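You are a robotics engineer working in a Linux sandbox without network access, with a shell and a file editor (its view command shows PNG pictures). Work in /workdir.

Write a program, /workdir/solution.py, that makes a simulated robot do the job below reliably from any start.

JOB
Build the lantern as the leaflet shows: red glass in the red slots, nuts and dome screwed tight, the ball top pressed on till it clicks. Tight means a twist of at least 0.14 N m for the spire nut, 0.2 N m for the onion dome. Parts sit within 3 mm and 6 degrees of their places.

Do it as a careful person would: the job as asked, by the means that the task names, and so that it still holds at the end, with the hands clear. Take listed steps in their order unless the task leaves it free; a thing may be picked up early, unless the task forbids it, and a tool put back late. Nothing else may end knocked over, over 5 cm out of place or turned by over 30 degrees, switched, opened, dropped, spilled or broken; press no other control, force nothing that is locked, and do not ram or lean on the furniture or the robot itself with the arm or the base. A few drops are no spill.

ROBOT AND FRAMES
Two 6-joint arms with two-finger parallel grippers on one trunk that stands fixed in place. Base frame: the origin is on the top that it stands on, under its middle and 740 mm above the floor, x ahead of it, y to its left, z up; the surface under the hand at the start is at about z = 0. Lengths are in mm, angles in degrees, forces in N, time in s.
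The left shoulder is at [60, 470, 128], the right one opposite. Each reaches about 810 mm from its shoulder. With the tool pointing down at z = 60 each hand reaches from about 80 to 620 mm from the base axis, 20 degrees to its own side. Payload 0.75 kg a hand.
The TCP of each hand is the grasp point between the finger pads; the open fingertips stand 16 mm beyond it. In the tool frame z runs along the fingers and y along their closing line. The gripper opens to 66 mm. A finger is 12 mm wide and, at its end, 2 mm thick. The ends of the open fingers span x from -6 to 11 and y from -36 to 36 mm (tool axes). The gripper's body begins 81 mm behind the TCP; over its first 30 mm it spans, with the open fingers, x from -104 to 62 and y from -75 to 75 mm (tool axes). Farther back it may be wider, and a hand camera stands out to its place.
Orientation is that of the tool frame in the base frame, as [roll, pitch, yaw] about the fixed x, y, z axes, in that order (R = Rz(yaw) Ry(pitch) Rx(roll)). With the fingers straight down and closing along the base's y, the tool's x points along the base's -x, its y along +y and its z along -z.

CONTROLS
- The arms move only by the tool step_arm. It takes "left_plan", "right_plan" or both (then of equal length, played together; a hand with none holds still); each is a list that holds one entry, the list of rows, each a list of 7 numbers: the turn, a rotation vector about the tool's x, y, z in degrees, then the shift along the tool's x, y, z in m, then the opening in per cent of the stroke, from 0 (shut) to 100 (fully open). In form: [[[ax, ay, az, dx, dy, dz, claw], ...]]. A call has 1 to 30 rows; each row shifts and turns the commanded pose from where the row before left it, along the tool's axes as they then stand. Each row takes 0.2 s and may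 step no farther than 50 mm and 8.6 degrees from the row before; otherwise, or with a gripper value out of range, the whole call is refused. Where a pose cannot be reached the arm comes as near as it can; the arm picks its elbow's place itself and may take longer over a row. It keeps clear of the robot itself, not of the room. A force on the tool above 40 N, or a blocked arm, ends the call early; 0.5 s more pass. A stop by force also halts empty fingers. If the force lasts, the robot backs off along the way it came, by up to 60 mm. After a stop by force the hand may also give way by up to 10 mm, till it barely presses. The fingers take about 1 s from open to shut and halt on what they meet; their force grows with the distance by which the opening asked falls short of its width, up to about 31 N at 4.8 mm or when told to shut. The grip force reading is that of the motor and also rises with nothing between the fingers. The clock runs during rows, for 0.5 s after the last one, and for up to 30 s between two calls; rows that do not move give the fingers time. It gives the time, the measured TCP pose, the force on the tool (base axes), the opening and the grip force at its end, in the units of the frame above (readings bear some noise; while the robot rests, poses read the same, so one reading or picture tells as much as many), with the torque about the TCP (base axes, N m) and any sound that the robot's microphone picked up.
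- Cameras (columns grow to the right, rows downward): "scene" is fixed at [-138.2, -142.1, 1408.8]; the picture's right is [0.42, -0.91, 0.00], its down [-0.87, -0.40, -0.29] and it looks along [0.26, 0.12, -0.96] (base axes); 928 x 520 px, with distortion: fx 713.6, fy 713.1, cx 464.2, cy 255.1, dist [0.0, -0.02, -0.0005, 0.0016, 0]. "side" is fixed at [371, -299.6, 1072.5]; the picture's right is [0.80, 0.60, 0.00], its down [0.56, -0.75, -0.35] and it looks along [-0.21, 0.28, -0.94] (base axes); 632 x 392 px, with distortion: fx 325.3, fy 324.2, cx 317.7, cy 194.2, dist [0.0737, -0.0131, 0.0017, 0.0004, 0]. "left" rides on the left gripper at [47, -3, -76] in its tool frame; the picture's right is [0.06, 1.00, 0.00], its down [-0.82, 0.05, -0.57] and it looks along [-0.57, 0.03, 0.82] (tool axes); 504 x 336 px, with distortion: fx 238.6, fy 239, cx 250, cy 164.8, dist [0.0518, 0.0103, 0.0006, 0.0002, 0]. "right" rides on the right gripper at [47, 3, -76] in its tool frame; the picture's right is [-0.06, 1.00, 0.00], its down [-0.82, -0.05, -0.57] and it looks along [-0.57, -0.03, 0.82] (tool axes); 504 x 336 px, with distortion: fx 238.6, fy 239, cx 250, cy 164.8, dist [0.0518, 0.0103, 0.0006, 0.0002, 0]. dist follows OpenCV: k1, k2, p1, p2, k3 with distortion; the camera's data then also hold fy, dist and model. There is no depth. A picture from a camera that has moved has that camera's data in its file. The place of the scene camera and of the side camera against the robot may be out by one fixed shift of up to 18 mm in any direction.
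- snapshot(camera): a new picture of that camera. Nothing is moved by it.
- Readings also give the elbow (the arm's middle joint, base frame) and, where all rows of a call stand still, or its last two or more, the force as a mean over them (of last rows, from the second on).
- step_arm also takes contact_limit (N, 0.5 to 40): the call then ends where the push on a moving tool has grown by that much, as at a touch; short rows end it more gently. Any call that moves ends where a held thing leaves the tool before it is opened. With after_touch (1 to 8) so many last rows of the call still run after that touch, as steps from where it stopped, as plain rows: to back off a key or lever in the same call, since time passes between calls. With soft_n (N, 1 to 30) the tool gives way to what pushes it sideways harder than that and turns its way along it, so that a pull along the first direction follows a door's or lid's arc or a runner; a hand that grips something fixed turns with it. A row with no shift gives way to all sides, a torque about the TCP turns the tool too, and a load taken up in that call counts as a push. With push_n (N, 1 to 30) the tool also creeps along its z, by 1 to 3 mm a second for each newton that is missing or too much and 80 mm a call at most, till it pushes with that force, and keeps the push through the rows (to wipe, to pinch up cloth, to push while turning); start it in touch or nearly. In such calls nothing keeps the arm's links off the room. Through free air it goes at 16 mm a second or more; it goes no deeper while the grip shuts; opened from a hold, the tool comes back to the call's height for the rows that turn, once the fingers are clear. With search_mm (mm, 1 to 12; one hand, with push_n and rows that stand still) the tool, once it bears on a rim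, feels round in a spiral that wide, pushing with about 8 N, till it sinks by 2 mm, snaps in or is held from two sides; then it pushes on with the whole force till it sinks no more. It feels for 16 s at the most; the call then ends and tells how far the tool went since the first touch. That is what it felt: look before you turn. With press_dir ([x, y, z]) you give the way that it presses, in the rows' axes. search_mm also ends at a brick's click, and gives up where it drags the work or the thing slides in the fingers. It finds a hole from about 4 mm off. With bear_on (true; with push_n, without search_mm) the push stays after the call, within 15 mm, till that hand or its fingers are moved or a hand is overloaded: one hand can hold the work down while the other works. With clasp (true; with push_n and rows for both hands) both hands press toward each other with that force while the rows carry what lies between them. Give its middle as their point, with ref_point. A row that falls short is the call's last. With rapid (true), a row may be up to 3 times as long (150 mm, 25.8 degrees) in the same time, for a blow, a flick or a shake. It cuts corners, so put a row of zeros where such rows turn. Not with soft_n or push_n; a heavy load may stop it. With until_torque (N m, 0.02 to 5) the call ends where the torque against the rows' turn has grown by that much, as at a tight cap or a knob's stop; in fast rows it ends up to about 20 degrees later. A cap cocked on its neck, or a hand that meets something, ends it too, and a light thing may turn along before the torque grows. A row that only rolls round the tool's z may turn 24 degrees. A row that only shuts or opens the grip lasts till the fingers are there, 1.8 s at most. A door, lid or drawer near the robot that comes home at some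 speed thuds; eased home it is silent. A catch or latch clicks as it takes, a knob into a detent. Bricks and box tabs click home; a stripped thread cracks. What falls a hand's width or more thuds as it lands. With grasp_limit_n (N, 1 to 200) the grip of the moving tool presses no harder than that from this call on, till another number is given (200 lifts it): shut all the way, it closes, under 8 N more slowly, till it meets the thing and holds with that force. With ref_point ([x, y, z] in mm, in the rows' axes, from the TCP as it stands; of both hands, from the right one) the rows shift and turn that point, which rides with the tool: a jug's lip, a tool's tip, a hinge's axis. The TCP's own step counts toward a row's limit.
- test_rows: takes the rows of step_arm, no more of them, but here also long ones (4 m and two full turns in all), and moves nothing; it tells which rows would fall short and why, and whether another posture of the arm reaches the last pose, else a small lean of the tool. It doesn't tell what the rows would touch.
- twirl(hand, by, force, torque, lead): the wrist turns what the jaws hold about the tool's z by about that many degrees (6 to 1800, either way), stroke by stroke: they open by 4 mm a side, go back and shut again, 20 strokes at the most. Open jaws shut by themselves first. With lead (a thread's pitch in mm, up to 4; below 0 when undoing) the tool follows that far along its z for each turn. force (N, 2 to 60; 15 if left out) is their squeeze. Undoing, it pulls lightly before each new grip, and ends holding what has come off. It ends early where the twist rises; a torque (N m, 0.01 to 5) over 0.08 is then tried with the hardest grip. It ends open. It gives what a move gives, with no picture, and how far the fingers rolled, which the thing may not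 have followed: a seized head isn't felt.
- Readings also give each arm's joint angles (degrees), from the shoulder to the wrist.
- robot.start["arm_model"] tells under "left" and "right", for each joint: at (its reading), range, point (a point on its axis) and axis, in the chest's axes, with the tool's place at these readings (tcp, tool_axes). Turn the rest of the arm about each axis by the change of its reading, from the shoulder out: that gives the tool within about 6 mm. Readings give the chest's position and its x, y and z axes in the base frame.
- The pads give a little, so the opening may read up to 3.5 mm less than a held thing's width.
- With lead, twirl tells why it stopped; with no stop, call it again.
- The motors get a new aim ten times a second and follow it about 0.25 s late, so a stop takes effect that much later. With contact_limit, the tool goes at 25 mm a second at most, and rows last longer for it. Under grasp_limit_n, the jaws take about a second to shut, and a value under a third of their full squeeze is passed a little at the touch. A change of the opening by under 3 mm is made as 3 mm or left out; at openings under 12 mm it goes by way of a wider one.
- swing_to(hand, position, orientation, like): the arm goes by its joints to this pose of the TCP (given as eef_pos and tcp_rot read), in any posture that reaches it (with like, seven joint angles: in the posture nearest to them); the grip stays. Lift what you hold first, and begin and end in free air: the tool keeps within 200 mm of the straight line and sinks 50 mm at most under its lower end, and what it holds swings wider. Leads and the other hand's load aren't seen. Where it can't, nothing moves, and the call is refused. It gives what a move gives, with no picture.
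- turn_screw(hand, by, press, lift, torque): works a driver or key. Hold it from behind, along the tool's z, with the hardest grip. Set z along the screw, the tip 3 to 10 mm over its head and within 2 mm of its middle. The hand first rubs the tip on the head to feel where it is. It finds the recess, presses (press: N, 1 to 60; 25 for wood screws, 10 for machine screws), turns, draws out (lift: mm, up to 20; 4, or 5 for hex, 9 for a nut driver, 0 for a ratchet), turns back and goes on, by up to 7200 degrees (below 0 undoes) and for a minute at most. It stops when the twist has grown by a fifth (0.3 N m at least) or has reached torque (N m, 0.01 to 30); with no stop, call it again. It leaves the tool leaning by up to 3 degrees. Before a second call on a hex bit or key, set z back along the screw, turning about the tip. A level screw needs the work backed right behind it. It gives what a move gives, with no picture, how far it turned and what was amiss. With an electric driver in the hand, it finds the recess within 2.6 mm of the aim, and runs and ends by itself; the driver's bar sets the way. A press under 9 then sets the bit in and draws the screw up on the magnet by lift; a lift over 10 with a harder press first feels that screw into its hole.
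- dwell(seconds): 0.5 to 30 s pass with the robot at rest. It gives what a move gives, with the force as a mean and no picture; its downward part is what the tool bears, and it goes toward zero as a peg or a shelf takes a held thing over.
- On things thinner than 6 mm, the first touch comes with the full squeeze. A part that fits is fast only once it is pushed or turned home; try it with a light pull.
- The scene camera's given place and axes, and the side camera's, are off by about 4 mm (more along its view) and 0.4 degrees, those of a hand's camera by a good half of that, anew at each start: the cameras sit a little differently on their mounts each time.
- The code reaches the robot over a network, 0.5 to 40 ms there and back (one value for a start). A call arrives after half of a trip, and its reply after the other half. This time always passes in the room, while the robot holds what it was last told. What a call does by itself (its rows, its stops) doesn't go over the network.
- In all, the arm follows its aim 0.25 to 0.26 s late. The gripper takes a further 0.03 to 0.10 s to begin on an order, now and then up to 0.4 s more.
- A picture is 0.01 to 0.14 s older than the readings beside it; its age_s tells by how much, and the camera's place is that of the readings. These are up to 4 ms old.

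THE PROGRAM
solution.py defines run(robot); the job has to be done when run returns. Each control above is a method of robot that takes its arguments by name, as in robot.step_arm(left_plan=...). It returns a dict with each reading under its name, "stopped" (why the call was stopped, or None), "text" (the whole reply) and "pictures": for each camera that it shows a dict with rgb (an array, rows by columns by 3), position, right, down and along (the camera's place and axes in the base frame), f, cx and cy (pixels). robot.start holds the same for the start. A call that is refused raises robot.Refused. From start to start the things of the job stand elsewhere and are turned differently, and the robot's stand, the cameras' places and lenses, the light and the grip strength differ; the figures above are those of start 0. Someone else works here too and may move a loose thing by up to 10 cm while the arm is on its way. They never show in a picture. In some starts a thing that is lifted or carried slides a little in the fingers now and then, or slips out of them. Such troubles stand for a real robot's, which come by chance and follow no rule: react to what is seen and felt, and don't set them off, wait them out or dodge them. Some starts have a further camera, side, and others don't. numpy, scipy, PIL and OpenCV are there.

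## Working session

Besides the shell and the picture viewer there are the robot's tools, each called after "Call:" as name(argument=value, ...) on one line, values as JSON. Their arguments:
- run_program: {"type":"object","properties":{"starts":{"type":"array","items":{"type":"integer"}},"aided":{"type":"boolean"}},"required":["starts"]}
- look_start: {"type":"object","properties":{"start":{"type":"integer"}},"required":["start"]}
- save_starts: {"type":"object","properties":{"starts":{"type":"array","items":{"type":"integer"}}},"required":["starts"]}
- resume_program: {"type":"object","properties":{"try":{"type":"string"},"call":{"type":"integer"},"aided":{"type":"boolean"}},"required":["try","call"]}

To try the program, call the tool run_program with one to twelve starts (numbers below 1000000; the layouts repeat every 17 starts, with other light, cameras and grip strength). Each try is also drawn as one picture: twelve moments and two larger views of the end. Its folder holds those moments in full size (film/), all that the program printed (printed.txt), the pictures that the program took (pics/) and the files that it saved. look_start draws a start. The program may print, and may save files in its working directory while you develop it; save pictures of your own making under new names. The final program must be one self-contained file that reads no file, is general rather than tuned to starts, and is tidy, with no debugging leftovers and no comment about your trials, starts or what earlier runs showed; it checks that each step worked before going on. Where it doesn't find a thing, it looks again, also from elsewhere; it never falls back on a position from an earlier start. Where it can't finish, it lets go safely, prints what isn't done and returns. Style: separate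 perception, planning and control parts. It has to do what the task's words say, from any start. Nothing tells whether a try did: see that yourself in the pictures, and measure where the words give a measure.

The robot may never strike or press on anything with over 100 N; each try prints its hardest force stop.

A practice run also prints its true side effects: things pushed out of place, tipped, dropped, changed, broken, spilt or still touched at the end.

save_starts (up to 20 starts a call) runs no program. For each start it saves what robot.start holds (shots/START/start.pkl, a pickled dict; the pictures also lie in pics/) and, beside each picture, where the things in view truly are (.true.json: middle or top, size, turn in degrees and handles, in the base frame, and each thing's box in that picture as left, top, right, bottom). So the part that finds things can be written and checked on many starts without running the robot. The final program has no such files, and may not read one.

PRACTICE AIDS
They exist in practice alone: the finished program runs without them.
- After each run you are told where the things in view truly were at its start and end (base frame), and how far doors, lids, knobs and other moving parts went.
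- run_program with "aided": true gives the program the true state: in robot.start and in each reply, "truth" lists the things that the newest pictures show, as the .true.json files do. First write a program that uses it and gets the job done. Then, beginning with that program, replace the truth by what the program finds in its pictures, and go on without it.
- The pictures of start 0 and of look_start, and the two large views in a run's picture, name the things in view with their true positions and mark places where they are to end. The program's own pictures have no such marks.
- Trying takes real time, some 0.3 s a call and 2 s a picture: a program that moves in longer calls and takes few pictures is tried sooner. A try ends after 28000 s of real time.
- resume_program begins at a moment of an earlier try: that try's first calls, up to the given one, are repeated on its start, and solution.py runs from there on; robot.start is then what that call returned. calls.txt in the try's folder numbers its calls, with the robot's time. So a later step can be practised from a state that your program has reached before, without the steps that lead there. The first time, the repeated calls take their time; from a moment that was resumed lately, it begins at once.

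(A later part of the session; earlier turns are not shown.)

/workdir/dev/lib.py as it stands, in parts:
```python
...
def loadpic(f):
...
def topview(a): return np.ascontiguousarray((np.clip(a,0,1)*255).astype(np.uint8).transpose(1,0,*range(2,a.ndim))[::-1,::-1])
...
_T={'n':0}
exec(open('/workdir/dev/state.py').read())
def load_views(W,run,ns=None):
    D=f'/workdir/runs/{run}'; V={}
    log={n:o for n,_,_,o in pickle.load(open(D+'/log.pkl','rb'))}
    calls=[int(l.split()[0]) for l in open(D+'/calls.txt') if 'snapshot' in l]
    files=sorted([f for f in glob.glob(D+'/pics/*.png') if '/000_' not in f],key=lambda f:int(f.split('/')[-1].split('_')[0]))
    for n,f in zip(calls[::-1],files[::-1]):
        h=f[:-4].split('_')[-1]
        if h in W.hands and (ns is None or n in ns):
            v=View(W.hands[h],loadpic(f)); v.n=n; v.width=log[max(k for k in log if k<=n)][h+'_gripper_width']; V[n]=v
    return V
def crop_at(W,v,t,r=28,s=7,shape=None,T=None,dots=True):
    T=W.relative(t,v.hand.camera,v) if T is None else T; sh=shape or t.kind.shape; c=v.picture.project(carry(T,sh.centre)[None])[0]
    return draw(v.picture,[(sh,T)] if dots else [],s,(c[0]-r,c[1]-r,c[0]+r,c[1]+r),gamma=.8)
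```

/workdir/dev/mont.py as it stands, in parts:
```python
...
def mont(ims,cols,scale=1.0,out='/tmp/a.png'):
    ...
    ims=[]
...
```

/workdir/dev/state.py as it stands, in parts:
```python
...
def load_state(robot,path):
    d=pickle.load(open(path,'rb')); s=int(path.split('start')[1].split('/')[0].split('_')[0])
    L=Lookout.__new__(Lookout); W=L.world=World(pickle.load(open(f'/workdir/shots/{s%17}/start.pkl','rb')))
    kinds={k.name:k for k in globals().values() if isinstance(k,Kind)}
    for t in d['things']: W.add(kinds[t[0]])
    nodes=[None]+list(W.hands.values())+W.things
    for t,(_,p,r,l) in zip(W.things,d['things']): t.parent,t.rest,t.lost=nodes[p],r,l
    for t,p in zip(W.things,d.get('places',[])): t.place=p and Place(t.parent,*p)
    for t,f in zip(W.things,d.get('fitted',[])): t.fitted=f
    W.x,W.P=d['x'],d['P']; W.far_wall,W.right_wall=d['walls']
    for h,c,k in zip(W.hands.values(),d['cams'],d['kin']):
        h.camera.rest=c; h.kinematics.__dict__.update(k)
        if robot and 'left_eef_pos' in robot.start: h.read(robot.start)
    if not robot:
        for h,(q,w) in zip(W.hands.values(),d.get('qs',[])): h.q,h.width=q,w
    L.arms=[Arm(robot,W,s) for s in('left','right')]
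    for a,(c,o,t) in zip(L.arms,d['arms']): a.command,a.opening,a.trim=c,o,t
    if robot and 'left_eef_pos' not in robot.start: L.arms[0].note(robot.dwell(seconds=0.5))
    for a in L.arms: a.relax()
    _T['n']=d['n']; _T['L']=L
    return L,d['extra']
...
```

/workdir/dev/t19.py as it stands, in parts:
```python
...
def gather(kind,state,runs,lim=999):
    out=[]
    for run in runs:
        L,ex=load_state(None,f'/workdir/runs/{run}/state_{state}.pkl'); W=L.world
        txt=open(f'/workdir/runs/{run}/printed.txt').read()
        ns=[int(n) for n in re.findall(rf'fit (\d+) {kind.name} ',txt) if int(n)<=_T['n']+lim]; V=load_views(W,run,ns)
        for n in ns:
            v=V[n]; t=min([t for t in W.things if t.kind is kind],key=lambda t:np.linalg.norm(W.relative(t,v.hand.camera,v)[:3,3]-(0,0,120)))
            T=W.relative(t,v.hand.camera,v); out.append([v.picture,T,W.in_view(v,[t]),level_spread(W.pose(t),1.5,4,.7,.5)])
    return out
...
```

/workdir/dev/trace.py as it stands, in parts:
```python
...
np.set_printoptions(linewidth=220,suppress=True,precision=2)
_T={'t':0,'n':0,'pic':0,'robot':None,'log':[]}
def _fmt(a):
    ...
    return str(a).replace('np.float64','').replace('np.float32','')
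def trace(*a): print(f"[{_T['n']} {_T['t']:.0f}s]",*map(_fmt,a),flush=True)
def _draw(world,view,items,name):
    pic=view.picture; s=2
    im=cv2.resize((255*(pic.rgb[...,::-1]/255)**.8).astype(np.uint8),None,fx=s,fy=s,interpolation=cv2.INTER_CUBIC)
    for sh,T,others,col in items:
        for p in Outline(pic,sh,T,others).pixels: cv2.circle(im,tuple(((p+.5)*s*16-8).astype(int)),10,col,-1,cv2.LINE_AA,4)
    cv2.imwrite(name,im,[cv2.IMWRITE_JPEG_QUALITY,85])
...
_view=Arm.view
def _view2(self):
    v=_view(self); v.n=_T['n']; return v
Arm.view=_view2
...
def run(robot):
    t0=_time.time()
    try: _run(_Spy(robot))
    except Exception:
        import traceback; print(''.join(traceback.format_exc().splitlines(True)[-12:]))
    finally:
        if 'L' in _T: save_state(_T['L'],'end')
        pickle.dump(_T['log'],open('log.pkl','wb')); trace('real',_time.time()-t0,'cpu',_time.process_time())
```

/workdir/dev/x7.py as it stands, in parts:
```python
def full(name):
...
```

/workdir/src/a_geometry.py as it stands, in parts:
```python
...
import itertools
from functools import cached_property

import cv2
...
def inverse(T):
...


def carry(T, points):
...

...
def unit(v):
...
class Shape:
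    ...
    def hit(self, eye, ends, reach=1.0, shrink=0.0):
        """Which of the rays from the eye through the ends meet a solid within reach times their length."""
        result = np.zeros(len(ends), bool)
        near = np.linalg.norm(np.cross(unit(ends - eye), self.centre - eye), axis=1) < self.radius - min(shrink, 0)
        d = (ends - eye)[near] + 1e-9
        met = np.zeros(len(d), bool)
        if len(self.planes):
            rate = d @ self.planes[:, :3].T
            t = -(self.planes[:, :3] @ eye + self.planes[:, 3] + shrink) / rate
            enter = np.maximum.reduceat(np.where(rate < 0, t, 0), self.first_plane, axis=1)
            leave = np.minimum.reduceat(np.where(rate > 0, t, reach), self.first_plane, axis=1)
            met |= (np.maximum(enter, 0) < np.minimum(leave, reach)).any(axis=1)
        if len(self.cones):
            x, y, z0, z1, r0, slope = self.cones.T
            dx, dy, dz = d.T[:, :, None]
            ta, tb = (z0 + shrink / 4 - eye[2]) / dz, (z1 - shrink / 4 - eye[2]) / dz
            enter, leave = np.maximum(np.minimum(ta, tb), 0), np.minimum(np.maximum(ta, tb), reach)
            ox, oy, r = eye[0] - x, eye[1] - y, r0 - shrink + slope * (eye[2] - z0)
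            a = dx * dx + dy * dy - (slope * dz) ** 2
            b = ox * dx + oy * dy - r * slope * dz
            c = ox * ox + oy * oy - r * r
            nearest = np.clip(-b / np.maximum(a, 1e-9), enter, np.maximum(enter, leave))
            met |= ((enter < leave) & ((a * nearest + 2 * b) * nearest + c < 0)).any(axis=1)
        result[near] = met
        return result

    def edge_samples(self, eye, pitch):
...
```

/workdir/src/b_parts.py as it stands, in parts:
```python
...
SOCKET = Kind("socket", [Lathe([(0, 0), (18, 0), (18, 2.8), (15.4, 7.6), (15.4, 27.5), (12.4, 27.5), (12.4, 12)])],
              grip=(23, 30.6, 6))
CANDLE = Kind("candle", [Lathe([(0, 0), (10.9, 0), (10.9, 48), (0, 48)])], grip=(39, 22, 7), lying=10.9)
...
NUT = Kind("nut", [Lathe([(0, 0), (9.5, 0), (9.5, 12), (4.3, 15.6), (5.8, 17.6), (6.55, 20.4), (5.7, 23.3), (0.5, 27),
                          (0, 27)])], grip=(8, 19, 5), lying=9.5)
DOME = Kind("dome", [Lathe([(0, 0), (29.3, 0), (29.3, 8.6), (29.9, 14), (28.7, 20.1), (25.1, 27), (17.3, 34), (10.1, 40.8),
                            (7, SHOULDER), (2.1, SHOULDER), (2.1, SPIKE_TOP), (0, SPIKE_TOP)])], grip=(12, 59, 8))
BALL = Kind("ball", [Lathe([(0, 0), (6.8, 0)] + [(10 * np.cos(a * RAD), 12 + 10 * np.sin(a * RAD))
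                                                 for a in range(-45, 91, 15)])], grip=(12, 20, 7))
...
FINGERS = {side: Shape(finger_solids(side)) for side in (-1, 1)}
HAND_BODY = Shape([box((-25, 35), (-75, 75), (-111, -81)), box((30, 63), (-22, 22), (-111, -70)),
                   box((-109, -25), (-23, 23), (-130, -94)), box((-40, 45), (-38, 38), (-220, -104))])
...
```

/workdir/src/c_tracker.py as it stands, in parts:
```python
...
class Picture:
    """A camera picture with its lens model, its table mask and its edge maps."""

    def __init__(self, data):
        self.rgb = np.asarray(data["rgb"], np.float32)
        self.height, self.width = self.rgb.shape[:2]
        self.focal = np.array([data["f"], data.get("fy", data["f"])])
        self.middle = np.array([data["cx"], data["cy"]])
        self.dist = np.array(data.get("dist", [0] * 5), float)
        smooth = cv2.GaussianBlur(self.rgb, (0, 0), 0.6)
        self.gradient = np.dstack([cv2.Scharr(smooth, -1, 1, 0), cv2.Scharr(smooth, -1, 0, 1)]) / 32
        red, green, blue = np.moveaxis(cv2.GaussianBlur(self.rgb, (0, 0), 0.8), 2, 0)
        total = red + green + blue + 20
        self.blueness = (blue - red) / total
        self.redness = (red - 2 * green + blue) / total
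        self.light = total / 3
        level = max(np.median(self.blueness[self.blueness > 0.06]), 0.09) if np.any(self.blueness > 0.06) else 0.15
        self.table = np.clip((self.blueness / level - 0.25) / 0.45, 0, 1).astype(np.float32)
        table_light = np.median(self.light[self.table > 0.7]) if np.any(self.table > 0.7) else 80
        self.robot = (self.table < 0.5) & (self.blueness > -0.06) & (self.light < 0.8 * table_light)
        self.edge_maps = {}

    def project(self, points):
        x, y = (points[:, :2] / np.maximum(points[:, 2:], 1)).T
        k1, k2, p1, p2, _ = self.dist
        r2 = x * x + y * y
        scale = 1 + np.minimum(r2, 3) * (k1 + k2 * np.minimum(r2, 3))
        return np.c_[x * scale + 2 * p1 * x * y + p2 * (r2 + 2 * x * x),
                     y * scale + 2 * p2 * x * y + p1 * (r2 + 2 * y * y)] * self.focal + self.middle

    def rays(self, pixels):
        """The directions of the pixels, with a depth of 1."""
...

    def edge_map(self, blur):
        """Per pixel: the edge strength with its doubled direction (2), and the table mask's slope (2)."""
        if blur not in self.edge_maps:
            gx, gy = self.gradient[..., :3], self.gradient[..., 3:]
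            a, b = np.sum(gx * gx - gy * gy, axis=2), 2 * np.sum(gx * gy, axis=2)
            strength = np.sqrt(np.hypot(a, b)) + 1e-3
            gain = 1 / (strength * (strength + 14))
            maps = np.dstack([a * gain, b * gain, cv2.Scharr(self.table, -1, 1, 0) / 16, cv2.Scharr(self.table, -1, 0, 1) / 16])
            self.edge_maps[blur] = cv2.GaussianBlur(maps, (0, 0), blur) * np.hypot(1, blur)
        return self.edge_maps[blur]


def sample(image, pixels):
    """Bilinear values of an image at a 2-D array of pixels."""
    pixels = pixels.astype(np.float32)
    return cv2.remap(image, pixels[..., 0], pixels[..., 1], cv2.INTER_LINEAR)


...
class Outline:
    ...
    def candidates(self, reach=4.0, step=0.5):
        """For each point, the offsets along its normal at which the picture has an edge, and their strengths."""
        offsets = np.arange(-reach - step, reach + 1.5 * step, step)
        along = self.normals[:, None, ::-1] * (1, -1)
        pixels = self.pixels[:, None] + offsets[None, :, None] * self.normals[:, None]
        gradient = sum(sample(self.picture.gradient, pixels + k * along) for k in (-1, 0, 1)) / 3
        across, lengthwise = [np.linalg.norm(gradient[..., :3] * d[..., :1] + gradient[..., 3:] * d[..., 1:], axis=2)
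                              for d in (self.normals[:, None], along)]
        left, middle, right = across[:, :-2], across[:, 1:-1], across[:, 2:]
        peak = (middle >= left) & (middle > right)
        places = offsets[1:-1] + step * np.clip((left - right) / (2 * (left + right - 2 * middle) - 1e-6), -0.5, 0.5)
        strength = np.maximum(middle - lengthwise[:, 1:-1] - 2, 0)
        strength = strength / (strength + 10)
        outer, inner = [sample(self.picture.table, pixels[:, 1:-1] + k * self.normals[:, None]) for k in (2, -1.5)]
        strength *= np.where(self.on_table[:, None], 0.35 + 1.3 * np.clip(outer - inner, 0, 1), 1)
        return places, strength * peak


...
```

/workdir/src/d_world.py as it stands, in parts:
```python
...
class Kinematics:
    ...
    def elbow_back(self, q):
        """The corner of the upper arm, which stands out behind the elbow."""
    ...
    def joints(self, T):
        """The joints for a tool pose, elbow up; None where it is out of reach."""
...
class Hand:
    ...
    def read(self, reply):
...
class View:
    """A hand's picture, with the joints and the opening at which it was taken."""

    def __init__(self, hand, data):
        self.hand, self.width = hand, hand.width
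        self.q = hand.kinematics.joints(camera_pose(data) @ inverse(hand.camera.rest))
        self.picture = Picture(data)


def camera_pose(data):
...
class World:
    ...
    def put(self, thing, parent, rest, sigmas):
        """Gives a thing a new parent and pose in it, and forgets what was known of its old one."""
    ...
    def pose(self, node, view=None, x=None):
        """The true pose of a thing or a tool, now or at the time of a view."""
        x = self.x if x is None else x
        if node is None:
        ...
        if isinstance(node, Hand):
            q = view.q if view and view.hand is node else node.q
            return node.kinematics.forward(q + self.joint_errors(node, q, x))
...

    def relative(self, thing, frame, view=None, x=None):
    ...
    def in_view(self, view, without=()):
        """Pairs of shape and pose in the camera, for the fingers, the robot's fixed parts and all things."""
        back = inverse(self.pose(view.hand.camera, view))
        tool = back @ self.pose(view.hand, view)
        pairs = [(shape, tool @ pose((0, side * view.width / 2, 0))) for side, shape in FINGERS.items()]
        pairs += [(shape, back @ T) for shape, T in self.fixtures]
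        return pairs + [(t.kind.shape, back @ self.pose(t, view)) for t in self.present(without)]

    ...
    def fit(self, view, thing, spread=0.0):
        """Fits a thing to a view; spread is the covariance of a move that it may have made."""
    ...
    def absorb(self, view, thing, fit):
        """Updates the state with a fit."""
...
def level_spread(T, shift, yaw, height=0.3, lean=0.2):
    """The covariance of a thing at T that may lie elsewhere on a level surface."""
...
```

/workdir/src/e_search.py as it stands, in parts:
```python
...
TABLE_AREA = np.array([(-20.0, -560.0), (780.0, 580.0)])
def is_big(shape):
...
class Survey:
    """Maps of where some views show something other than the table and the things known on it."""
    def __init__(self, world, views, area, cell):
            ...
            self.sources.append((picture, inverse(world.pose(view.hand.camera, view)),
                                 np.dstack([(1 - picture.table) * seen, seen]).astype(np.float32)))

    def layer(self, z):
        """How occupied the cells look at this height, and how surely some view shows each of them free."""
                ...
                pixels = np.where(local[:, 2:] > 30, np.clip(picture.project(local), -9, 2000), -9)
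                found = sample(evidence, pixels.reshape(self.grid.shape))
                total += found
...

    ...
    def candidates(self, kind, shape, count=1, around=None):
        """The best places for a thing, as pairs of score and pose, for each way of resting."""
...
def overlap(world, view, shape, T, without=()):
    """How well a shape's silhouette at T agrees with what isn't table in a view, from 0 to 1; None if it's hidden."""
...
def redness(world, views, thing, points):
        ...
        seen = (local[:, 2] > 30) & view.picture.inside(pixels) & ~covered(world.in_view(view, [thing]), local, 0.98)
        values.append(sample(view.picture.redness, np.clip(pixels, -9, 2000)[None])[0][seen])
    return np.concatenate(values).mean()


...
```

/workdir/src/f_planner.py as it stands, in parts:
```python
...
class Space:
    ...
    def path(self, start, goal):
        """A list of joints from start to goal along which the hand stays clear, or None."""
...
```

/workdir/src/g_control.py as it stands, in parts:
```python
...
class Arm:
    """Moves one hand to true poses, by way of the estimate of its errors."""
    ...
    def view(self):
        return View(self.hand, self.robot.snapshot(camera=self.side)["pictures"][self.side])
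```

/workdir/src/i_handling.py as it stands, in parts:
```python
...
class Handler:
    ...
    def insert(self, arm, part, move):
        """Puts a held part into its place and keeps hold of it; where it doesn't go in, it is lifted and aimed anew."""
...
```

```bash
cd /workdir && python3 - <<'E'
import re
def sub(f,a,b):
    s=open(f).read(); assert s.count(a)==1,(f,a,s.count(a)); open(f,'w').write(s.replace(a,b))
sub('src/a_geometry.py',"from functools import cached_property\n","from functools import cached_property, lru_cache\n")
sub('src/a_geometry.py','''        result = np.zeros(len(ends), bool)
        near = np.linalg.norm(np.cross(unit(ends - eye), self.centre - eye), axis=1) < self.radius - min(shrink, 0)
        d = (ends - eye)[near] + 1e-9
        met = np.zeros(len(d), bool)
''','''        result, rays = np.zeros(len(ends), bool), ends - eye + 1e-9
        lengths, to_centre = np.sqrt(np.einsum("ij,ij->i", rays, rays)), self.centre - eye
        along = np.clip(rays @ to_centre / lengths, 0, reach * lengths)
        gaps = to_centre @ to_centre - along * (2 * rays @ to_centre / lengths - along)
        near = np.flatnonzero(gaps < (self.radius - min(shrink, 0)) ** 2)
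        for first in range(0, len(near), 1000):
            result[near[first:first + 1000]] = self.meets(eye, rays[near[first:first + 1000]], reach, shrink)
        return result

    def meets(self, eye, d, reach, shrink):
        met = np.zeros(len(d), bool)
''')
sub('src/a_geometry.py','''        result[near] = met
        return result
''','''        return met
''')
s=open('src/c_tracker.py').read()
a=s.index('    def __init__(self, data):'); b=s.index('    def project(')
s=s[:a]+'''    def __init__(self, data):
        self.rgb = np.asarray(data["rgb"], np.uint8)
        self.height, self.width = self.rgb.shape[:2]
        self.focal = np.array([data["f"], data.get("fy", data["f"])])
        self.middle = np.array([data["cx"], data["cy"]])
        self.dist = np.array(data.get("dist", [0] * 5), float)
        blueness, _, light = self.colours()
        level = max(np.median(blueness[blueness > 0.06]), 0.09) if np.any(blueness > 0.06) else 0.15
        self.table = np.clip((blueness / level - 0.25) / 0.45, 0, 1).astype(np.float32)
        table_light = np.median(light[self.table > 0.7]) if np.any(self.table > 0.7) else 80
        self.robot = (self.table < 0.5) & (blueness > -0.06) & (light < 0.8 * table_light)

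    def colours(self):
        """Maps of how blue, how red and how light the picture is."""
        red, green, blue = np.moveaxis(cv2.GaussianBlur(self.rgb.astype(np.float32), (0, 0), 0.8), 2, 0)
        total = red + green + blue + 20
        return (blue - red) / total, (red - 2 * green + blue) / total, total / 3

    @lru_cache(maxsize=3)
    def gradient(self):
        smooth = cv2.GaussianBlur(self.rgb.astype(np.float32), (0, 0), 0.6)
        return np.dstack([cv2.Scharr(smooth, -1, 1, 0), cv2.Scharr(smooth, -1, 0, 1)]) / 32

'''+s[b:]
a=s.index('    def edge_map('); b=s.index('def sample(')
s=s[:a]+'''    @lru_cache(maxsize=8)
    def edge_map(self, blur=0.0):
        """Per pixel: the edge strength with its doubled direction (2), and the table mask's slope (2)."""
        if blur:
            return cv2.GaussianBlur(self.edge_map(), (0, 0), blur) * np.float32(np.hypot(1, blur))
        gx, gy = self.gradient()[..., :3], self.gradient()[..., 3:]
        a, b = np.einsum("ijk,ijk->ij", gx - gy, gx + gy), 2 * np.einsum("ijk,ijk->ij", gx, gy)
        strength = np.sqrt(np.hypot(a, b)) + 1e-3
        gain = 1 / (strength * (strength + 14))
        return np.dstack([a * gain, b * gain, cv2.Scharr(self.table, -1, 1, 0) / 16, cv2.Scharr(self.table, -1, 0, 1) / 16])


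'''+s[b:]
s=s.replace("sample(self.picture.gradient, ","sample(self.picture.gradient(), ")
open('src/c_tracker.py','w').write(s)
sub('src/e_search.py',"sample(view.picture.redness, ","sample(view.picture.colours()[1], ")
sub('src/e_search.py',"np.dstack([(1 - picture.table) * seen, seen]).astype(np.float32)))","(255 * np.dstack([(1 - picture.table) * seen, seen])).astype(np.uint8)))")
sub('src/e_search.py',"found = sample(evidence, pixels.reshape(self.grid.shape))","found = sample(evidence, pixels.reshape(self.grid.shape)) / np.float32(255)")
# views know both hands
sub('src/d_world.py','''    """A hand's picture, with the joints and the opening at which it was taken."""

    def __init__(self, hand, data):
        self.hand, self.width = hand, hand.width
        self.q = hand.kinematics.joints(camera_pose(data) @ inverse(hand.camera.rest))
        self.picture = Picture(data)
''','''    """A hand's picture, with the joints and the openings of both hands at the time."""

    def __init__(self, hands, hand, data):
        self.hand, self.picture = hand, Picture(data)
        self.widths, self.joints = {h: h.width for h in hands}, {h: h.q for h in hands}
        self.joints[hand] = hand.kinematics.joints(camera_pose(data) @ inverse(hand.camera.rest))
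''')
sub('src/d_world.py',"q = view.q if view and view.hand is node else node.q","q = view.joints[node] if view else node.q")
sub('src/d_world.py','''        """Pairs of shape and pose in the camera, for the fingers, the robot's fixed parts and all things."""
        back = inverse(self.pose(view.hand.camera, view))
        tool = back @ self.pose(view.hand, view)
        pairs = [(shape, tool @ pose((0, side * view.width / 2, 0))) for side, shape in FINGERS.items()]
        pairs += [(shape, back @ T) for shape, T in self.fixtures]
''','''        """Pairs of shape and pose in the camera, for the hands, the robot's fixed parts and all things."""
        back = inverse(self.pose(view.hand.camera, view))
        pairs = [(shape, back @ T) for shape, T in self.fixtures]
        for hand, width in view.widths.items():
            tool = back @ self.pose(hand, view)
            pairs += [(shape, tool @ pose((0, side * width / 2, 0))) for side, shape in FINGERS.items()]
            pairs += [] if hand is view.hand else [(HAND_BODY, tool)]
''')
sub('src/g_control.py',"return View(self.hand, self.robot","return View(self.world.hands.values(), self.hand, self.robot")
# dev
sub('dev/trace.py','''def trace(*a): print(f"[{_T['n']} {_T['t']:.0f}s]",*map(_fmt,a),flush=True)''','''cv2.setNumThreads(1)
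_F=open('trace.txt','w'); _print=print
def trace(*a): _print(f"[{_T['n']} {_T['t']:.0f}s]",*map(_fmt,a),file=_F,flush=True)
def print(*a): trace('PRINT',*a)''')
sub('dev/trace.py','''trace('real',_time.time()-t0,'cpu',_time.process_time())''','''import resource; trace('real',_time.time()-t0,'cpu',_time.process_time(),'MB',resource.getrusage(0).ru_maxrss//1024)
        L=open('trace.txt').read().split('\\n'); _print('troubles',sum('TROUBLE' in l for l in L),'|',L[-4][:100],'|',L[-2])''')
sub('dev/trace.py',"v=_view(self); v.n=_T['n']; return v","v=_view(self); v.n=_T['n']; _T['views'].append((v.n,self.side,[(v.joints[h],v.widths[h]) for h in self.world.hands.values()])); return v")
sub('dev/trace.py',"'log':[]}","'log':[],'views':[]}")
sub('dev/trace.py',"pickle.dump(_T['log'],open('log.pkl','wb'));","pickle.dump(_T['log'],open('log.pkl','wb')); pickle.dump(_T['views'],open('views.pkl','wb'));")
sub('dev/trace.py',"im=cv2.resize((255*(pic.rgb[...,::-1]/255)**.8).astype(np.uint8),None,fx=s,fy=s,interpolation=cv2.INTER_CUBIC)","im=cv2.resize(cv2.LUT(np.ascontiguousarray(pic.rgb[...,::-1]),(255*(np.arange(256)/255)**.8).astype(np.uint8)),None,fx=s,fy=s)")
sub('dev/state.py',"    L.arms=[Arm(robot,W,s) for s in('left','right')]","    if not robot: robot=type('R',(),{'start':{'left_eef_pos':0}})\n    L.arms=[Arm(robot,W,s) for s in('left','right')]")
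s=open('dev/lib.py').read()
a=s.index('def load_views'); b=s.index('def crop_at')
s=s[:a]+'''def load_views(W,run,ns=None):
    D=f'/workdir/runs/{run}'; V={}; hands=list(W.hands.values())
    log={n:o for n,_,_,o in pickle.load(open(D+'/log.pkl','rb'))}
    calls=[int(l.split()[0]) for l in open(D+'/calls.txt') if 'snapshot' in l]
    files=sorted([f for f in glob.glob(D+'/pics/*.png') if '/000_' not in f],key=lambda f:int(f.split('/')[-1].split('_')[0]))
    keep=[(h.q,h.width) for h in hands]
    for n,f in list(zip(calls[::-1],files[::-1]))[::-1]:
        h=f[:-4].split('_')[-1]
        if h in W.hands and (ns is None or n in ns):
            for H in hands: H.read(log[max(k for k in log if k<=n)])
            v=View(hands,W.hands[h],loadpic(f)); v.n=n; V[n]=v
    for h,(q,w) in zip(hands,keep): h.q,h.width=q,w
    return V
'''+s[b:]
open('dev/lib.py','w').write(s)
E
ls shots | tr '\n' ' '; python3 - <<'E'
import json
for s in range(17):
    T={}
    for c in ('scene','side','left','right'):
        try: 
            for t in json.load(open(f'/workdir/shots/{s}/pics/000_{c}.true.json'))['things']: T[(t['name'],tuple(t['centre']))]=t
        except FileNotFoundError: pass
    print(s,[(k[0][-6:],*[int(x) for x in k[1][:2]],t.get('tilt')) for k,t in T.items() if not any(w in k[0] for w in ('glass','pierced','lantern column','leaflet'))])
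E
```

```text
0 1 10 11 12 13 14 15 16 2 3 4 5 6 7 8 9 0 [('n base', 316, 15, 0), ('socket', 166, 47, 0), ('candle', 419, -112, 0), ('n roof', 272, -191, 0)]
1 [('n base', 295, -98, 0), ('socket', 430, -172, 0), ('candle', 459, -266, 0), ('n roof', 257, -337, 0)]
2 [('n base', 266, -19, 0), ('socket', 398, -93, 0), ('candle', 165, -350, 0), ('n roof', 301, -295, 0)]
3 [('n base', 289, -57, 0), ('socket', 137, -193, 0), ('candle', 403, 50, 0), ('n roof', 274, -342, 0)]
4 [('n base', 287, -30, 0), ('socket', 410, -54, 0), ('candle', 470, -367, 0), ('n roof', 278, -294, 0)]
5 [('n base', 247, -27, 0), ('socket', 512, -415, 0), ('candle', 388, -121, 0), ('n roof', 261, -277, 0)]
6 [('n base', 287, -30, 0), ('socket', 472, -152, 0), ('candle', 433, -59, 0), ('n roof', 234, -356, 0)]
7 [('n base', 264, -9, 0), ('socket', 396, -276, 0), ('candle', 136, 42, 0), ('n roof', 150, -308, 0)]
8 [('n base', 264, -51, 0), ('socket', 449, -252, 0), ('candle', 419, -118, 0), ('n roof', 307, -429, 0)]
9 [('n base', 209, 38, 0), ('socket', 59, -217, 0), ('candle', 387, -124, 0), ('n roof', 269, -303, 0)]
10 [('n base', 267, -23, 0), ('socket', 102, -137, 0), ('candle', 474, -49, 0), ('n roof', 267, -448, 0)]
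11 [('n base', 276, -49, 0), ('socket', 132, -223, 0), ('candle', 436, -57, 0), ('n roof', 264, -408, 0)]
12 [('n base', 291, -51, 0), ('socket', 125, -321, 0), ('candle', 517, -370, 0), ('n roof', 333, -287, 0)]
13 [('n base', 229, -54, 0), ('socket', 558, -321, 0), ('candle', 410, -6, 0), ('n roof', 247, -329, 0)]
14 [('n base', 269, -35, 0), ('socket', 524, -348, 0), ('candle', 465, -115, 0), ('n roof', 270, -329, 0)]
15 [('n base', 257, -23, 0), ('socket', 428, -263, 0), ('candle', 445, -93, 0), ('n roof', 165, -303, 0)]
16 [('n base', 315, -3, 0), ('socket', 460, 20, 0), ('candle', 253, -223, 0), ('n roof', 376, -375, 0)]
```

```bash
cd /workdir && export OMP_NUM_THREADS=1 OPENBLAS_NUM_THREADS=1; grep -h -E "identify|big" runs/018_start{19,20,21}/printed.txt | cut -c1-230 | head -60; cat > /tmp/t.py <<'E'
import sys; sys.path.insert(0,'/workdir/dev')
exec(open('/workdir/dev/lib.py').read())
ims=[]
for s in (19,20,21,24):
    run=f'018_start{s}'
    L,_=load_state(None,f'/workdir/runs/{run}/state_{"found" if s!=20 else "end"}.pkl'); W=L.world
    V=load_views(W,run,range(64,115))
    for t in W.things:
        if t.kind in (NUT,BALL) and not t.lost:
            vs=sorted(V.values(),key=lambda v:np.linalg.norm(W.relative(t,v.hand.camera,v)[:3,3]-[0,0,160]))[:2]
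            for v in vs: ims.append(crop_at(W,v,t,25,4,dots=False))
mont([i for i in ims if i.size],8)
E
python3 /tmp/t.py
```

```text
[63 113s] big column rack 0.98 [268. 240.]
[63 113s] big roof 0.97 [ 300. -292.]
[63 113s] big panel rack 0.90 [376. 244.]
[63 113s] big panel rack 0.65 [260. 312.]
[63 113s] big roof 0.65 [384. 324.]
[63 113s] big column rack 0.58 [248. 372.]
[69 172s] identify [ 147.5 -107.5   11. ] [('socket', (0.29), 1), ('candle', (0.38), 1), ('candle', (0.32), 0), ('dome', (0.11), 1), ('ball', (0.89), 1), ('nut', (0.84), 1), ('nut', (0.73), 0)]
[73 182s] identify [395.   -92.5   13.75] [('socket', (0.91), 1), ('candle', (0.63), 0), ('candle', (0.61), 1), ('dome', (0.45), 1), ('nut', (0.54), 0), ('nut', (0.52), 1)]
[77 189s] identify [ 387.5 -175.     9.5] [('candle', (0.44), 1), ('candle', (0.41), 0), ('dome', (0.19), 1), ('nut', (0.9), 0), ('nut', (0.71), 1)]
[81 197s] identify [ 430.  -400.    27.8] [('candle', (0.68), 0), ('candle', (0.58), 1), ('dome', (0.95), 1), ('nut', (0.53), 0), ('nut', (0.47), 1)]
[85 204s] identify [ 717.5 -520.    24. ] [('candle', (0.61), 1), ('candle', (0.57), 0), ('nut', (0.49), 0), ('nut', (0.42), 1)]
[89 216s] identify [437.5 -17.5   9.5] [('candle', (0.45), 1), ('candle', (0.43), 0), ('nut', (0.85), 0), ('nut', (0.69), 1)]
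[94 229s] identify [447.5 147.5   9.5] [('candle', (0.45), 1), ('candle', (0.44), 0), ('nut', (0.85), 0), ('nut', (0.66), 1)]
[98 238s] identify [720. 550.  24.] [('candle', (0.51), 1), ('candle', (0.44), 0)]
[102 247s] identify [740.  395.   27.8] [('candle', (0.66), 0), ('candle', (0.58), 1)]
[63 140s] big column rack 0.99 [292. 228.]
[63 140s] big roof 0.93 [ 272. -344.]
[63 140s] big panel rack 0.85 [292. 228.]
[63 140s] big panel rack 0.64 [400. 308.]
[63 140s] big roof 0.61 [416. 332.]
[63 140s] big column rack 0.58 [304. 360.]
[67 160s] identify [405.  50.  24.] [('socket', (0.68), 1), ('candle', (0.9), 1), ('candle', (0.58), 0), ('dome', (0.37), 1), ('ball', (0.52), 1), ('nut', (0.59), 0), ('nut', (0.57), 1)]
[71 169s] identify [495.  132.5   9.5] [('socket', (0.4), 1), ('dome', (0.25), 1), ('ball', (0.66), 1), ('nut', (0.86), 0), ('nut', (0.68), 1)]
[75 178s] identify [397.5 115.   10.9] [('socket', (0.76), 1), ('dome', (0.67), 1), ('ball', (0.48), 1), ('nut', (0.53), 0), ('nut', (0.49), 1)]
[79 185s] identify [452.5 -27.5   9.5] [('socket', (0.39), 1), ('dome', (0.15), 1), ('ball', (0.63), 1), ('nut', (0.84), 0), ('nut', (0.66), 1)]
[84 198s] identify [455. -90.  11.] [('socket', (0.41), 1), ('dome', (0.24), 1), ('ball', (0.69), 1), ('nut', (0.7), 1), ('nut', (0.65), 0)]
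[88 207s] identify [ 317.5 -202.5    9.5] [('socket', (0.47), 1), ('dome', (0.29), 1), ('ball', (0.57), 1)]
[92 212s] identify [ 137.5  -195.     13.75] [('socket', (0.69), 1), ('dome', (0.6), 1), ('ball', (0.42), 1)]
[96 221s] identify [ 497.5 -277.5   27.8] [('dome', (0.88), 1), ('ball', (0.45), 1)]
[100 229s] identify [ 720. -325.   24.] [('ball', (0.37), 1)]
[105 241s] identify [175. 535.  24.] [('ball', (0.06), 1)]
[115 260s] identify [385.  132.5  11. ] [('ball', (0.22), 1)]
[119 268s] identify [452.5  47.5  11. ] [('ball', (0.58), 1)]
[123 277s] identify [390.   67.5  11. ] [('ball', (0.0), 1)]
[134 297s] identify [ 315.  -197.5   11. ] [('ball', (0.6), 1)]
[138 307s] identify [410.   27.5  11. ] [('ball', (0.58), 1)]
[142 317s] identify [492.5  45.   11. ] [('ball', (0.48), 1)]
[152 335s] identify [ 732.5 -325.    11. ] [('ball', (0.46), 1)]
[156 340s] identify [ 732.5 -295.    11. ] [('ball', (0.41), 1)]
[160 345s] identify [ 737.5 -357.5   11. ] [('ball', (0.46), 1)]
[194 396s] identify [ 317.5 -197.5   11. ] [('ball', (0.58), 1)]
[198 403s] identify [405.  25.  11.] [('ball', (0.53), 1)]
[203 416s] identify [537.5 270.   11. ] [('ball', (0.54), 1)]
[214 435s] identify [ 315.  -197.5   11. ] [('ball', (0.6), 1)]
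[218 445s] identify [407.5  25.   11. ] [('ball', (0.58), 1)]
[222 453s] identify [427.5  42.5  11. ] [('ball', (0.55), 1)]
[232 472s] identify [405.  25.  11.] [('ball', (0.52), 1)]
[236 481s] identify [ 312.5 -195.    11. ] [('ball', (0.59), 1)]
[240 490s] identify [430.  45.  11.] [('ball', (0.51), 1)]
[251 513s] identify [507.5 212.5  11. ] [('ball', (0.45), 1)]
[255 520s] identify [520.  267.5  11. ] [('ball', (0.49), 1)]
[259 528s] identify [477.5 222.5  11. ] [('ball', (0.58), 1)]
[292 574s] identify [ 317.5 -200.    11. ] [('ball', (0.58), 1)]
[296 581s] identify [402.5  25.   11. ] [('ball', (0.54), 1)]
[301 595s] identify [542.5 270.   11. ] [('ball', (0.55), 1)]
[312 614s] identify [ 315.  -197.5   11. ] [('ball', (0.6), 1)]
[316 623s] identify [410.  25.  11.] [('ball', (0.58), 1)]
[320 633s] identify [490.   47.5  11. ] [('ball', (0.49), 1)]
[330 653s] identify [405.  25.  11.] [('ball', (0.51), 1)]
[334 659s] identify [430.  40.  11.] [('ball', (0.5), 1)]
```

View /tmp/a.png

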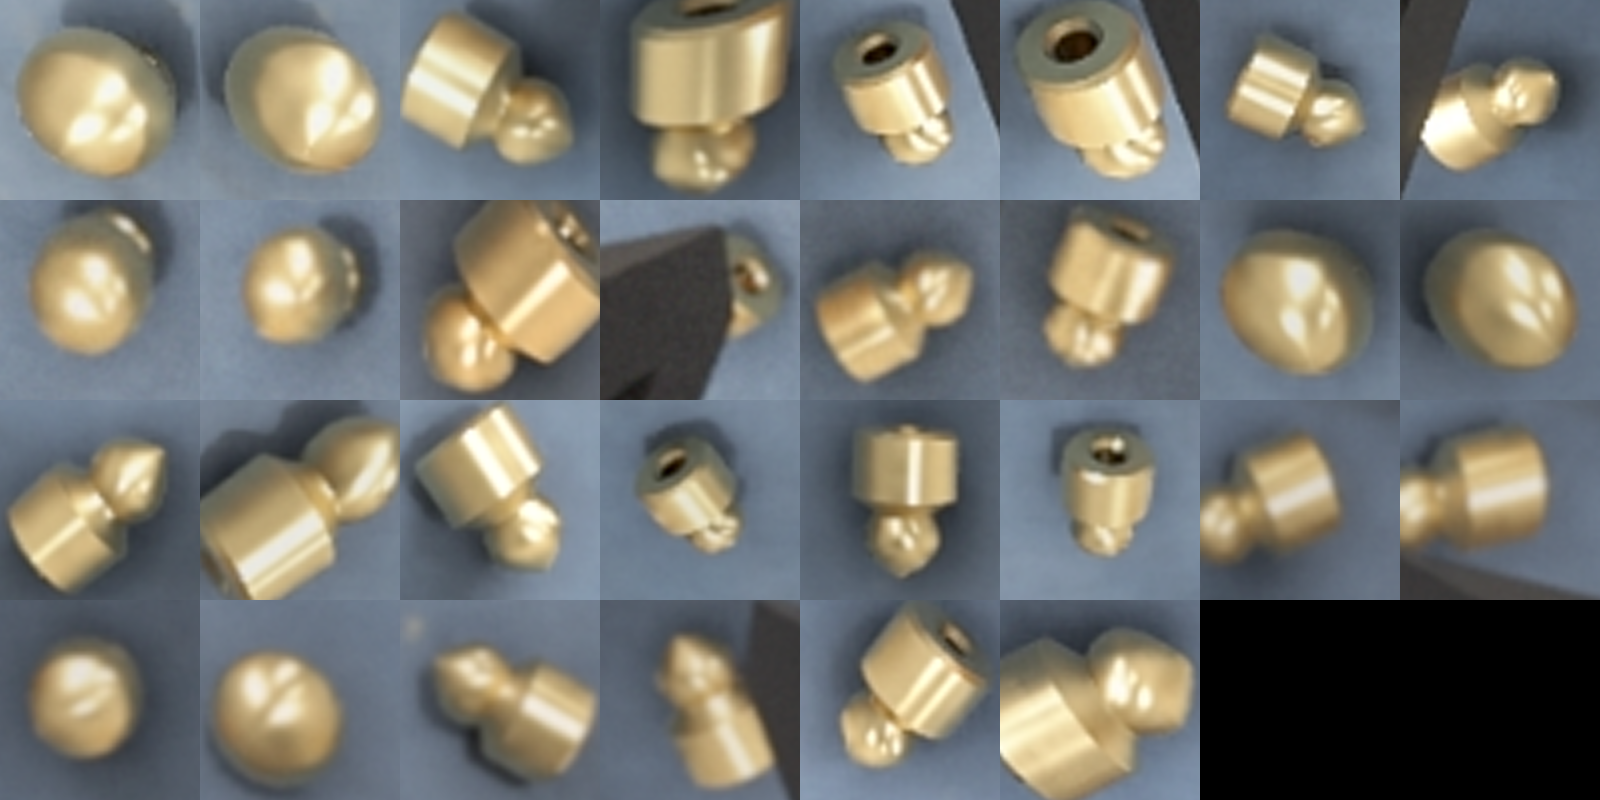

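```bash
cd /workdir && export OMP_NUM_THREADS=1 OPENBLAS_NUM_THREADS=1; cat > /tmp/t.py <<'E'
import sys; sys.path.insert(0,'/workdir/dev')
exec(open('/workdir/dev/lib.py').read())
ims=[]
for s in (19,20):
    run=f'018_start{s}'
    L,_=load_state(None,f'/workdir/runs/{run}/state_{"found" if s!=20 else "end"}.pkl'); W=L.world
    V=load_views(W,run,range(0,64))
    for t in W.things[2:]: t.lost = t.parent is None
    for vs in ([v for v in V.values() if v.n<31],list(V.values())):
        t0=time.time(); S=Survey(W,vs,TABLE_AREA,2.5); print(len(vs),time.time()-t0)
        occ,free=S.layer(3.0); print(time.time()-t0)
        pts=np.c_[S.grid.reshape(-1,2),np.full(S.grid[...,0].size,10)]; n=0
        for picture,back,ev in S.sources:
            local=carry(back,pts); px=np.where(local[:,2:]>30,np.clip(picture.project(local),-9,2000),-9); n=n+sample(ev,px.reshape(S.grid.shape))[...,1]/255
        ims.append(topview(np.dstack([np.minimum(n/3,1)*.6,occ,occ])))
mont(ims,2,1.6)
L,ex=load_state(None,'/workdir/runs/018_start19/state_noway22.pkl'); W=L.world; h=W.hands[ex['side']]; print(ex, h.kinematics.joints(ex['T']), h.kinematics.elbow_back(h.kinematics.joints(ex['T'])),W.right_wall,h.kinematics.__dict__)
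E
python3 /tmp/t.py
```

```text
13 0.33496832847595215
0.47832679748535156
29 0.9524779319763184
1.2997374534606934
13 0.32416725158691406
0.4584786891937256
29 0.9329841136932373
1.227574348449707
{'T': array([[  -0.41,   -0.91,   -0.11,  152.98],
       [  -0.88,    0.42,   -0.23, -270.71],
       [   0.26,    0.  ,   -0.97,  265.  ],
       [   0.  ,    0.  ,    0.  ,    1.  ]]), 'side': 'right'} [ 65.    -5.11  90.28   0.   109.83   0.  ] [  24.11 -547.08  415.43] -570.0 {'shoulder': array([  60. , -470.1,  128. ]), 'upper': np.float64(305.8565676914589), 'fore': np.float64(299.9962333096868), 'hand': np.float64(199.72183155579162)}
```

View /tmp/a.png

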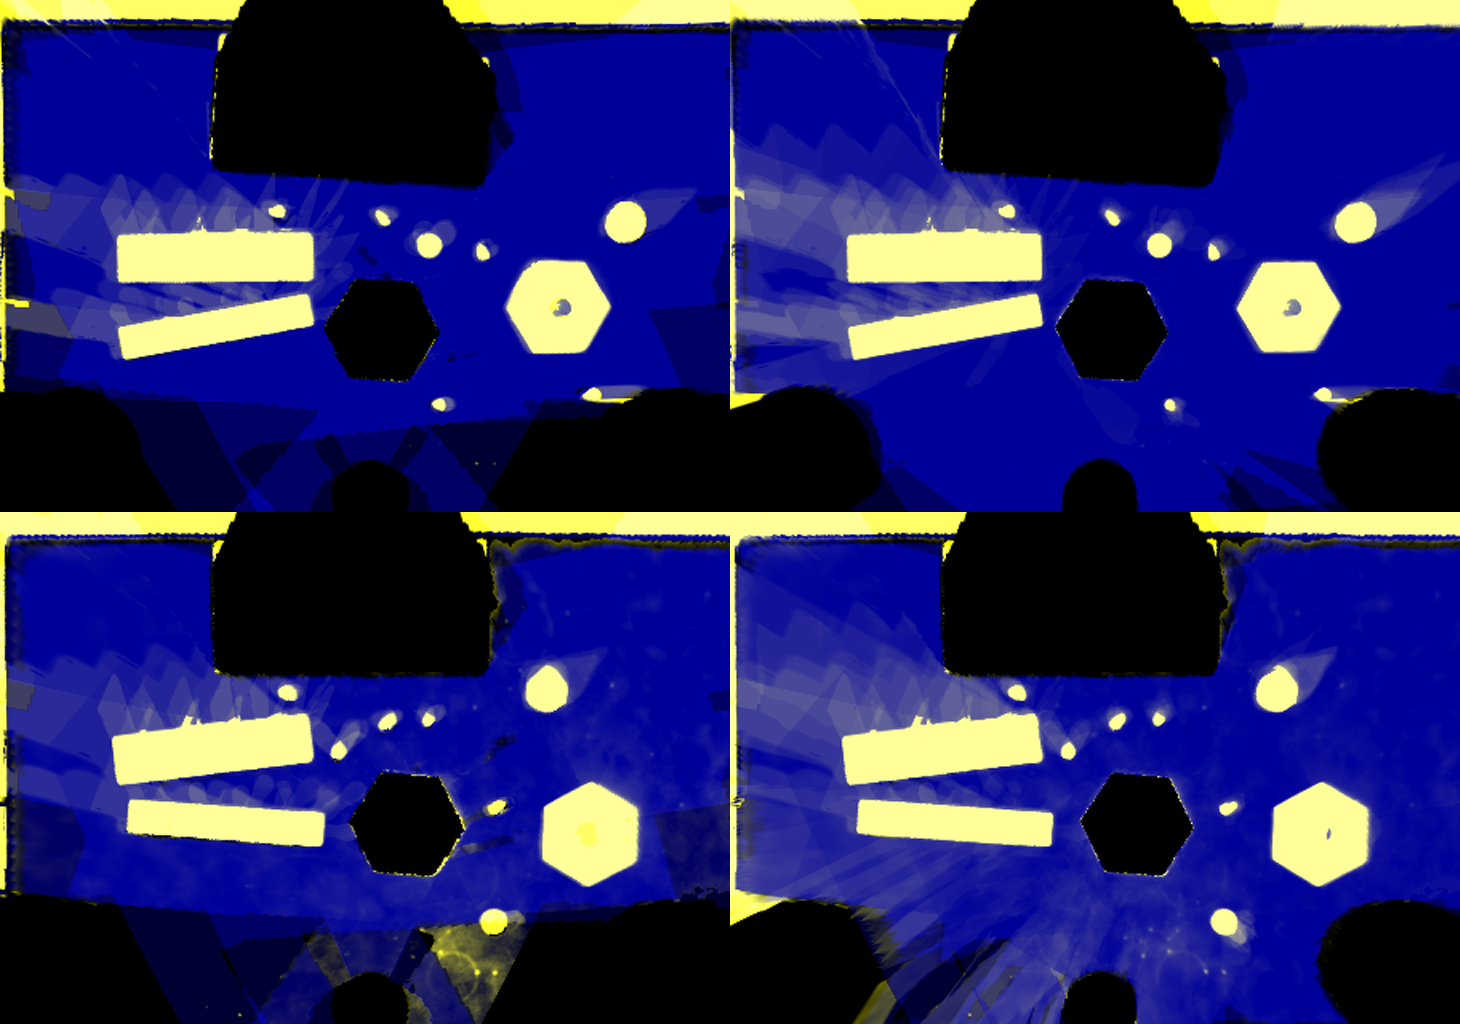

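```bash
cd /workdir && export OMP_NUM_THREADS=1 OPENBLAS_NUM_THREADS=1; cat > /tmp/t.py <<'E'
import sys,re; sys.path.insert(0,'/workdir/dev')
exec(open('/workdir/dev/lib.py').read())
data=[]; ims=[]
for s in (19,20,21,24):
    run=f'018_start{s}'
    L,_=load_state(None,f'/workdir/runs/{run}/state_{"found" if s!=20 else "end"}.pkl'); W=L.world
    V=load_views(W,run,range(64,114))
    for t in W.things:
        if t.parent is None and not is_big(t.kind.shape) or t.kind in(SOCKET,CANDLE): t.lost=True
    for l in open(f'/workdir/runs/{run}/printed.txt'):
        m=re.match(r'\[(\d+) \d+s\] identify \[(.*?)\]',l)
        if m and int(m[1])<114:
            n=int(m[1]); p=np.array(m[2].split(),float); vs=[V[k] for k in sorted(V) if k<=n][-2:]
            t0=time.time(); S=Survey(W,vs,(p[:2]-85,p[:2]+85),1.0); out=[]
            for kind in (SOCKET,CANDLE,DOME,BALL,NUT):
                for sc,T in S.candidates(kind,kind.shape,around=p):
                    ov=np.mean([o for o in [overlap(W,v,kind.shape,T) for v in vs] if o is not None] or 0)
                    if ov<0.45: continue
                    th=[t for t in W.things if t.kind is kind][0]; x,P=W.x.copy(),W.P.copy()
                    W.put(th,None,T,level_spread(T,2,10)); ms=[]
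                    for v in vs:
                        f=W.fit(v,th); ms.append(f.match if f else 0)
                        if f: W.absorb(v,th,f)
                    T2=W.pose(th); ov2=np.mean([o for o in [overlap(W,v,kind.shape,T2,[th]) for v in vs] if o is not None] or 0)
                    out.append((ov2+np.mean(ms),f'{kind.name}{"" if T[2,2]>.5 else "-"} {ov:.2f} {ov2:.2f} {np.mean(ms):.2f}',T2,kind,[W.relative(th,v.hand.camera,v) for v in vs]))
                    th.lost=True; W.x,W.P=x,P
            out.sort(key=lambda o:-o[0]); print(s,n,p[:2],' | '.join(o[1] for o in out[:3]),f'{time.time()-t0:.1f}s')
            if out and out[0][3] in(NUT,BALL):
                for v,T in zip(vs,out[0][4]): ims.append(crop_at(W,v,None,25,4,out[0][3].shape,T)); data.append((out[0][3].name,v.picture.rgb,v.picture.focal,v.picture.middle,v.picture.dist,T,W.in_view(v)[3:5]))
mont([i for i in ims if i.size],8)
pickle.dump([d[:6] for d in data],open('/tmp/nuts.pkl','wb'))
E
python3 /tmp/t.py
```

```text
19 69 [ 147.5 -107.5] ball 0.89 0.89 0.68 | nut 0.84 0.82 0.35 | nut- 0.73 0.72 0.23 1.4s
19 73 [395.  -92.5] socket 0.91 0.91 0.84 | candle 0.61 0.59 0.19 | candle- 0.63 0.63 0.15 2.0s
19 77 [ 387.5 -175. ] nut- 0.90 0.90 0.57 | ball 0.66 0.72 0.34 | nut 0.71 0.74 0.26 1.3s
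19 81 [ 430. -400.] dome 0.96 0.96 0.84 | candle 0.58 0.64 0.14 | socket 0.67 0.63 0.12 1.7s
19 85 [ 717.5 -520. ] candle- 0.56 0.77 0.60 | socket 0.52 0.55 0.07 | dome 0.49 0.55 0.01 1.5s
19 89 [437.5 -17.5] nut- 0.85 0.86 0.47 | nut 0.69 0.69 0.29 | ball 0.70 0.72 0.23 1.3s
19 94 [447.5 147.5] nut- 0.86 0.87 0.50 | ball 0.66 0.70 0.25 | nut 0.68 0.63 0.28 1.4s
19 98 [720. 550.] candle 0.51 0.60 0.07 | socket 0.48 0.55 0.06 1.2s
19 102 [740. 395.] candle- 0.66 0.66 0.34 | candle 0.59 0.62 0.09 | socket 0.60 0.58 0.05 1.7s
20 67 [405.  50.] candle 0.90 0.92 0.87 | socket 0.68 0.66 0.20 | ball 0.52 0.54 0.28 1.7s
20 71 [495.  132.5] nut- 0.86 0.86 0.42 | nut 0.68 0.70 0.27 | ball 0.66 0.73 0.24 1.6s
20 75 [397.5 115. ] candle- 0.72 0.73 0.33 | dome 0.67 0.88 0.09 | candle 0.67 0.69 0.19 1.9s
20 79 [452.5 -27.5] nut- 0.84 0.86 0.46 | ball 0.63 0.74 0.24 | nut 0.66 0.67 0.22 1.6s
20 84 [455. -90.] ball 0.69 0.70 0.53 | nut 0.70 0.66 0.29 | nut- 0.66 0.65 0.22 1.5s
20 88 [ 317.5 -202.5] nut- 0.71 0.70 0.46 | nut 0.63 0.63 0.23 | ball 0.58 0.60 0.19 1.6s
20 92 [ 137.5 -195. ] socket 0.69 0.69 0.72 | candle- 0.59 0.57 0.13 | dome 0.60 0.58 0.09 1.6s
20 96 [ 497.5 -277.5] dome 0.88 0.89 0.60 | candle- 0.64 0.64 0.12 | socket 0.62 0.66 0.10 1.7s
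20 100 [ 720. -325.] socket 0.57 0.67 0.04 | dome 0.67 0.66 0.00 | candle 0.52 0.57 0.06 1.4s
20 105 [175. 535.]  0.9s
21 69 [ 290.  -162.5] ball 0.90 0.91 0.61 | nut 0.86 0.82 0.30 | nut- 0.74 0.74 0.25 1.5s
21 73 [415.  -57.5]  1.1s
21 77 [475.  -57.5] nut- 0.87 0.88 0.60 | ball 0.67 0.72 0.38 | nut 0.69 0.69 0.22 1.4s
21 81 [ 412.5 -142.5] nut- 0.83 0.85 0.46 | ball 0.71 0.71 0.32 | nut 0.69 0.67 0.26 1.4s
21 85 [ 435.  -307.5] nut- 0.86 0.86 0.47 | ball 0.66 0.70 0.36 | nut 0.66 0.68 0.26 1.2s
21 89 [ 470.  -372.5] candle 0.92 0.92 0.90 | ball 0.53 0.54 0.37 | candle- 0.62 0.63 0.25 1.5s
21 93 [ 647.5 -385. ] dome 0.90 0.93 0.75 | socket 0.61 0.63 0.16 | candle 0.56 0.59 0.16 1.6s
21 98 [330.  537.5]  0.9s
21 102 [190. 540.]  1.0s
21 113 [452.5  -2.5] socket 0.88 0.89 0.88 | candle 0.62 0.56 0.38 | candle- 0.58 0.59 0.19 1.7s
24 69 [422.5 -40. ] nut- 0.86 0.90 0.52 | ball 0.67 0.72 0.32 | nut 0.67 0.68 0.23 1.4s
24 74 [ 442.5 -122.5] nut- 0.82 0.82 0.33 | nut 0.67 0.66 0.30 | ball 0.69 0.67 0.28 1.2s
24 78 [ 392.5 -142.5] ball 0.85 0.85 0.39 | nut 0.85 0.79 0.24 | nut- 0.71 0.70 0.16 1.2s
24 82 [ 395. -280.] socket 0.87 0.87 0.70 | candle 0.62 0.58 0.19 | candle- 0.59 0.61 0.13 1.5s
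24 86 [ 525. -255.] nut- 0.87 0.87 0.34 | nut 0.71 0.70 0.26 | ball 0.66 0.60 0.15 1.2s
24 90 [ 315.  -202.5] dome 0.94 0.95 0.68 | socket 0.64 0.68 0.14 | candle 0.59 0.63 0.18 1.7s
24 95 [137.5  42.5] candle 0.94 0.94 0.89 | ball 0.52 0.54 0.31 | nut 0.57 0.58 0.23 1.7s
```

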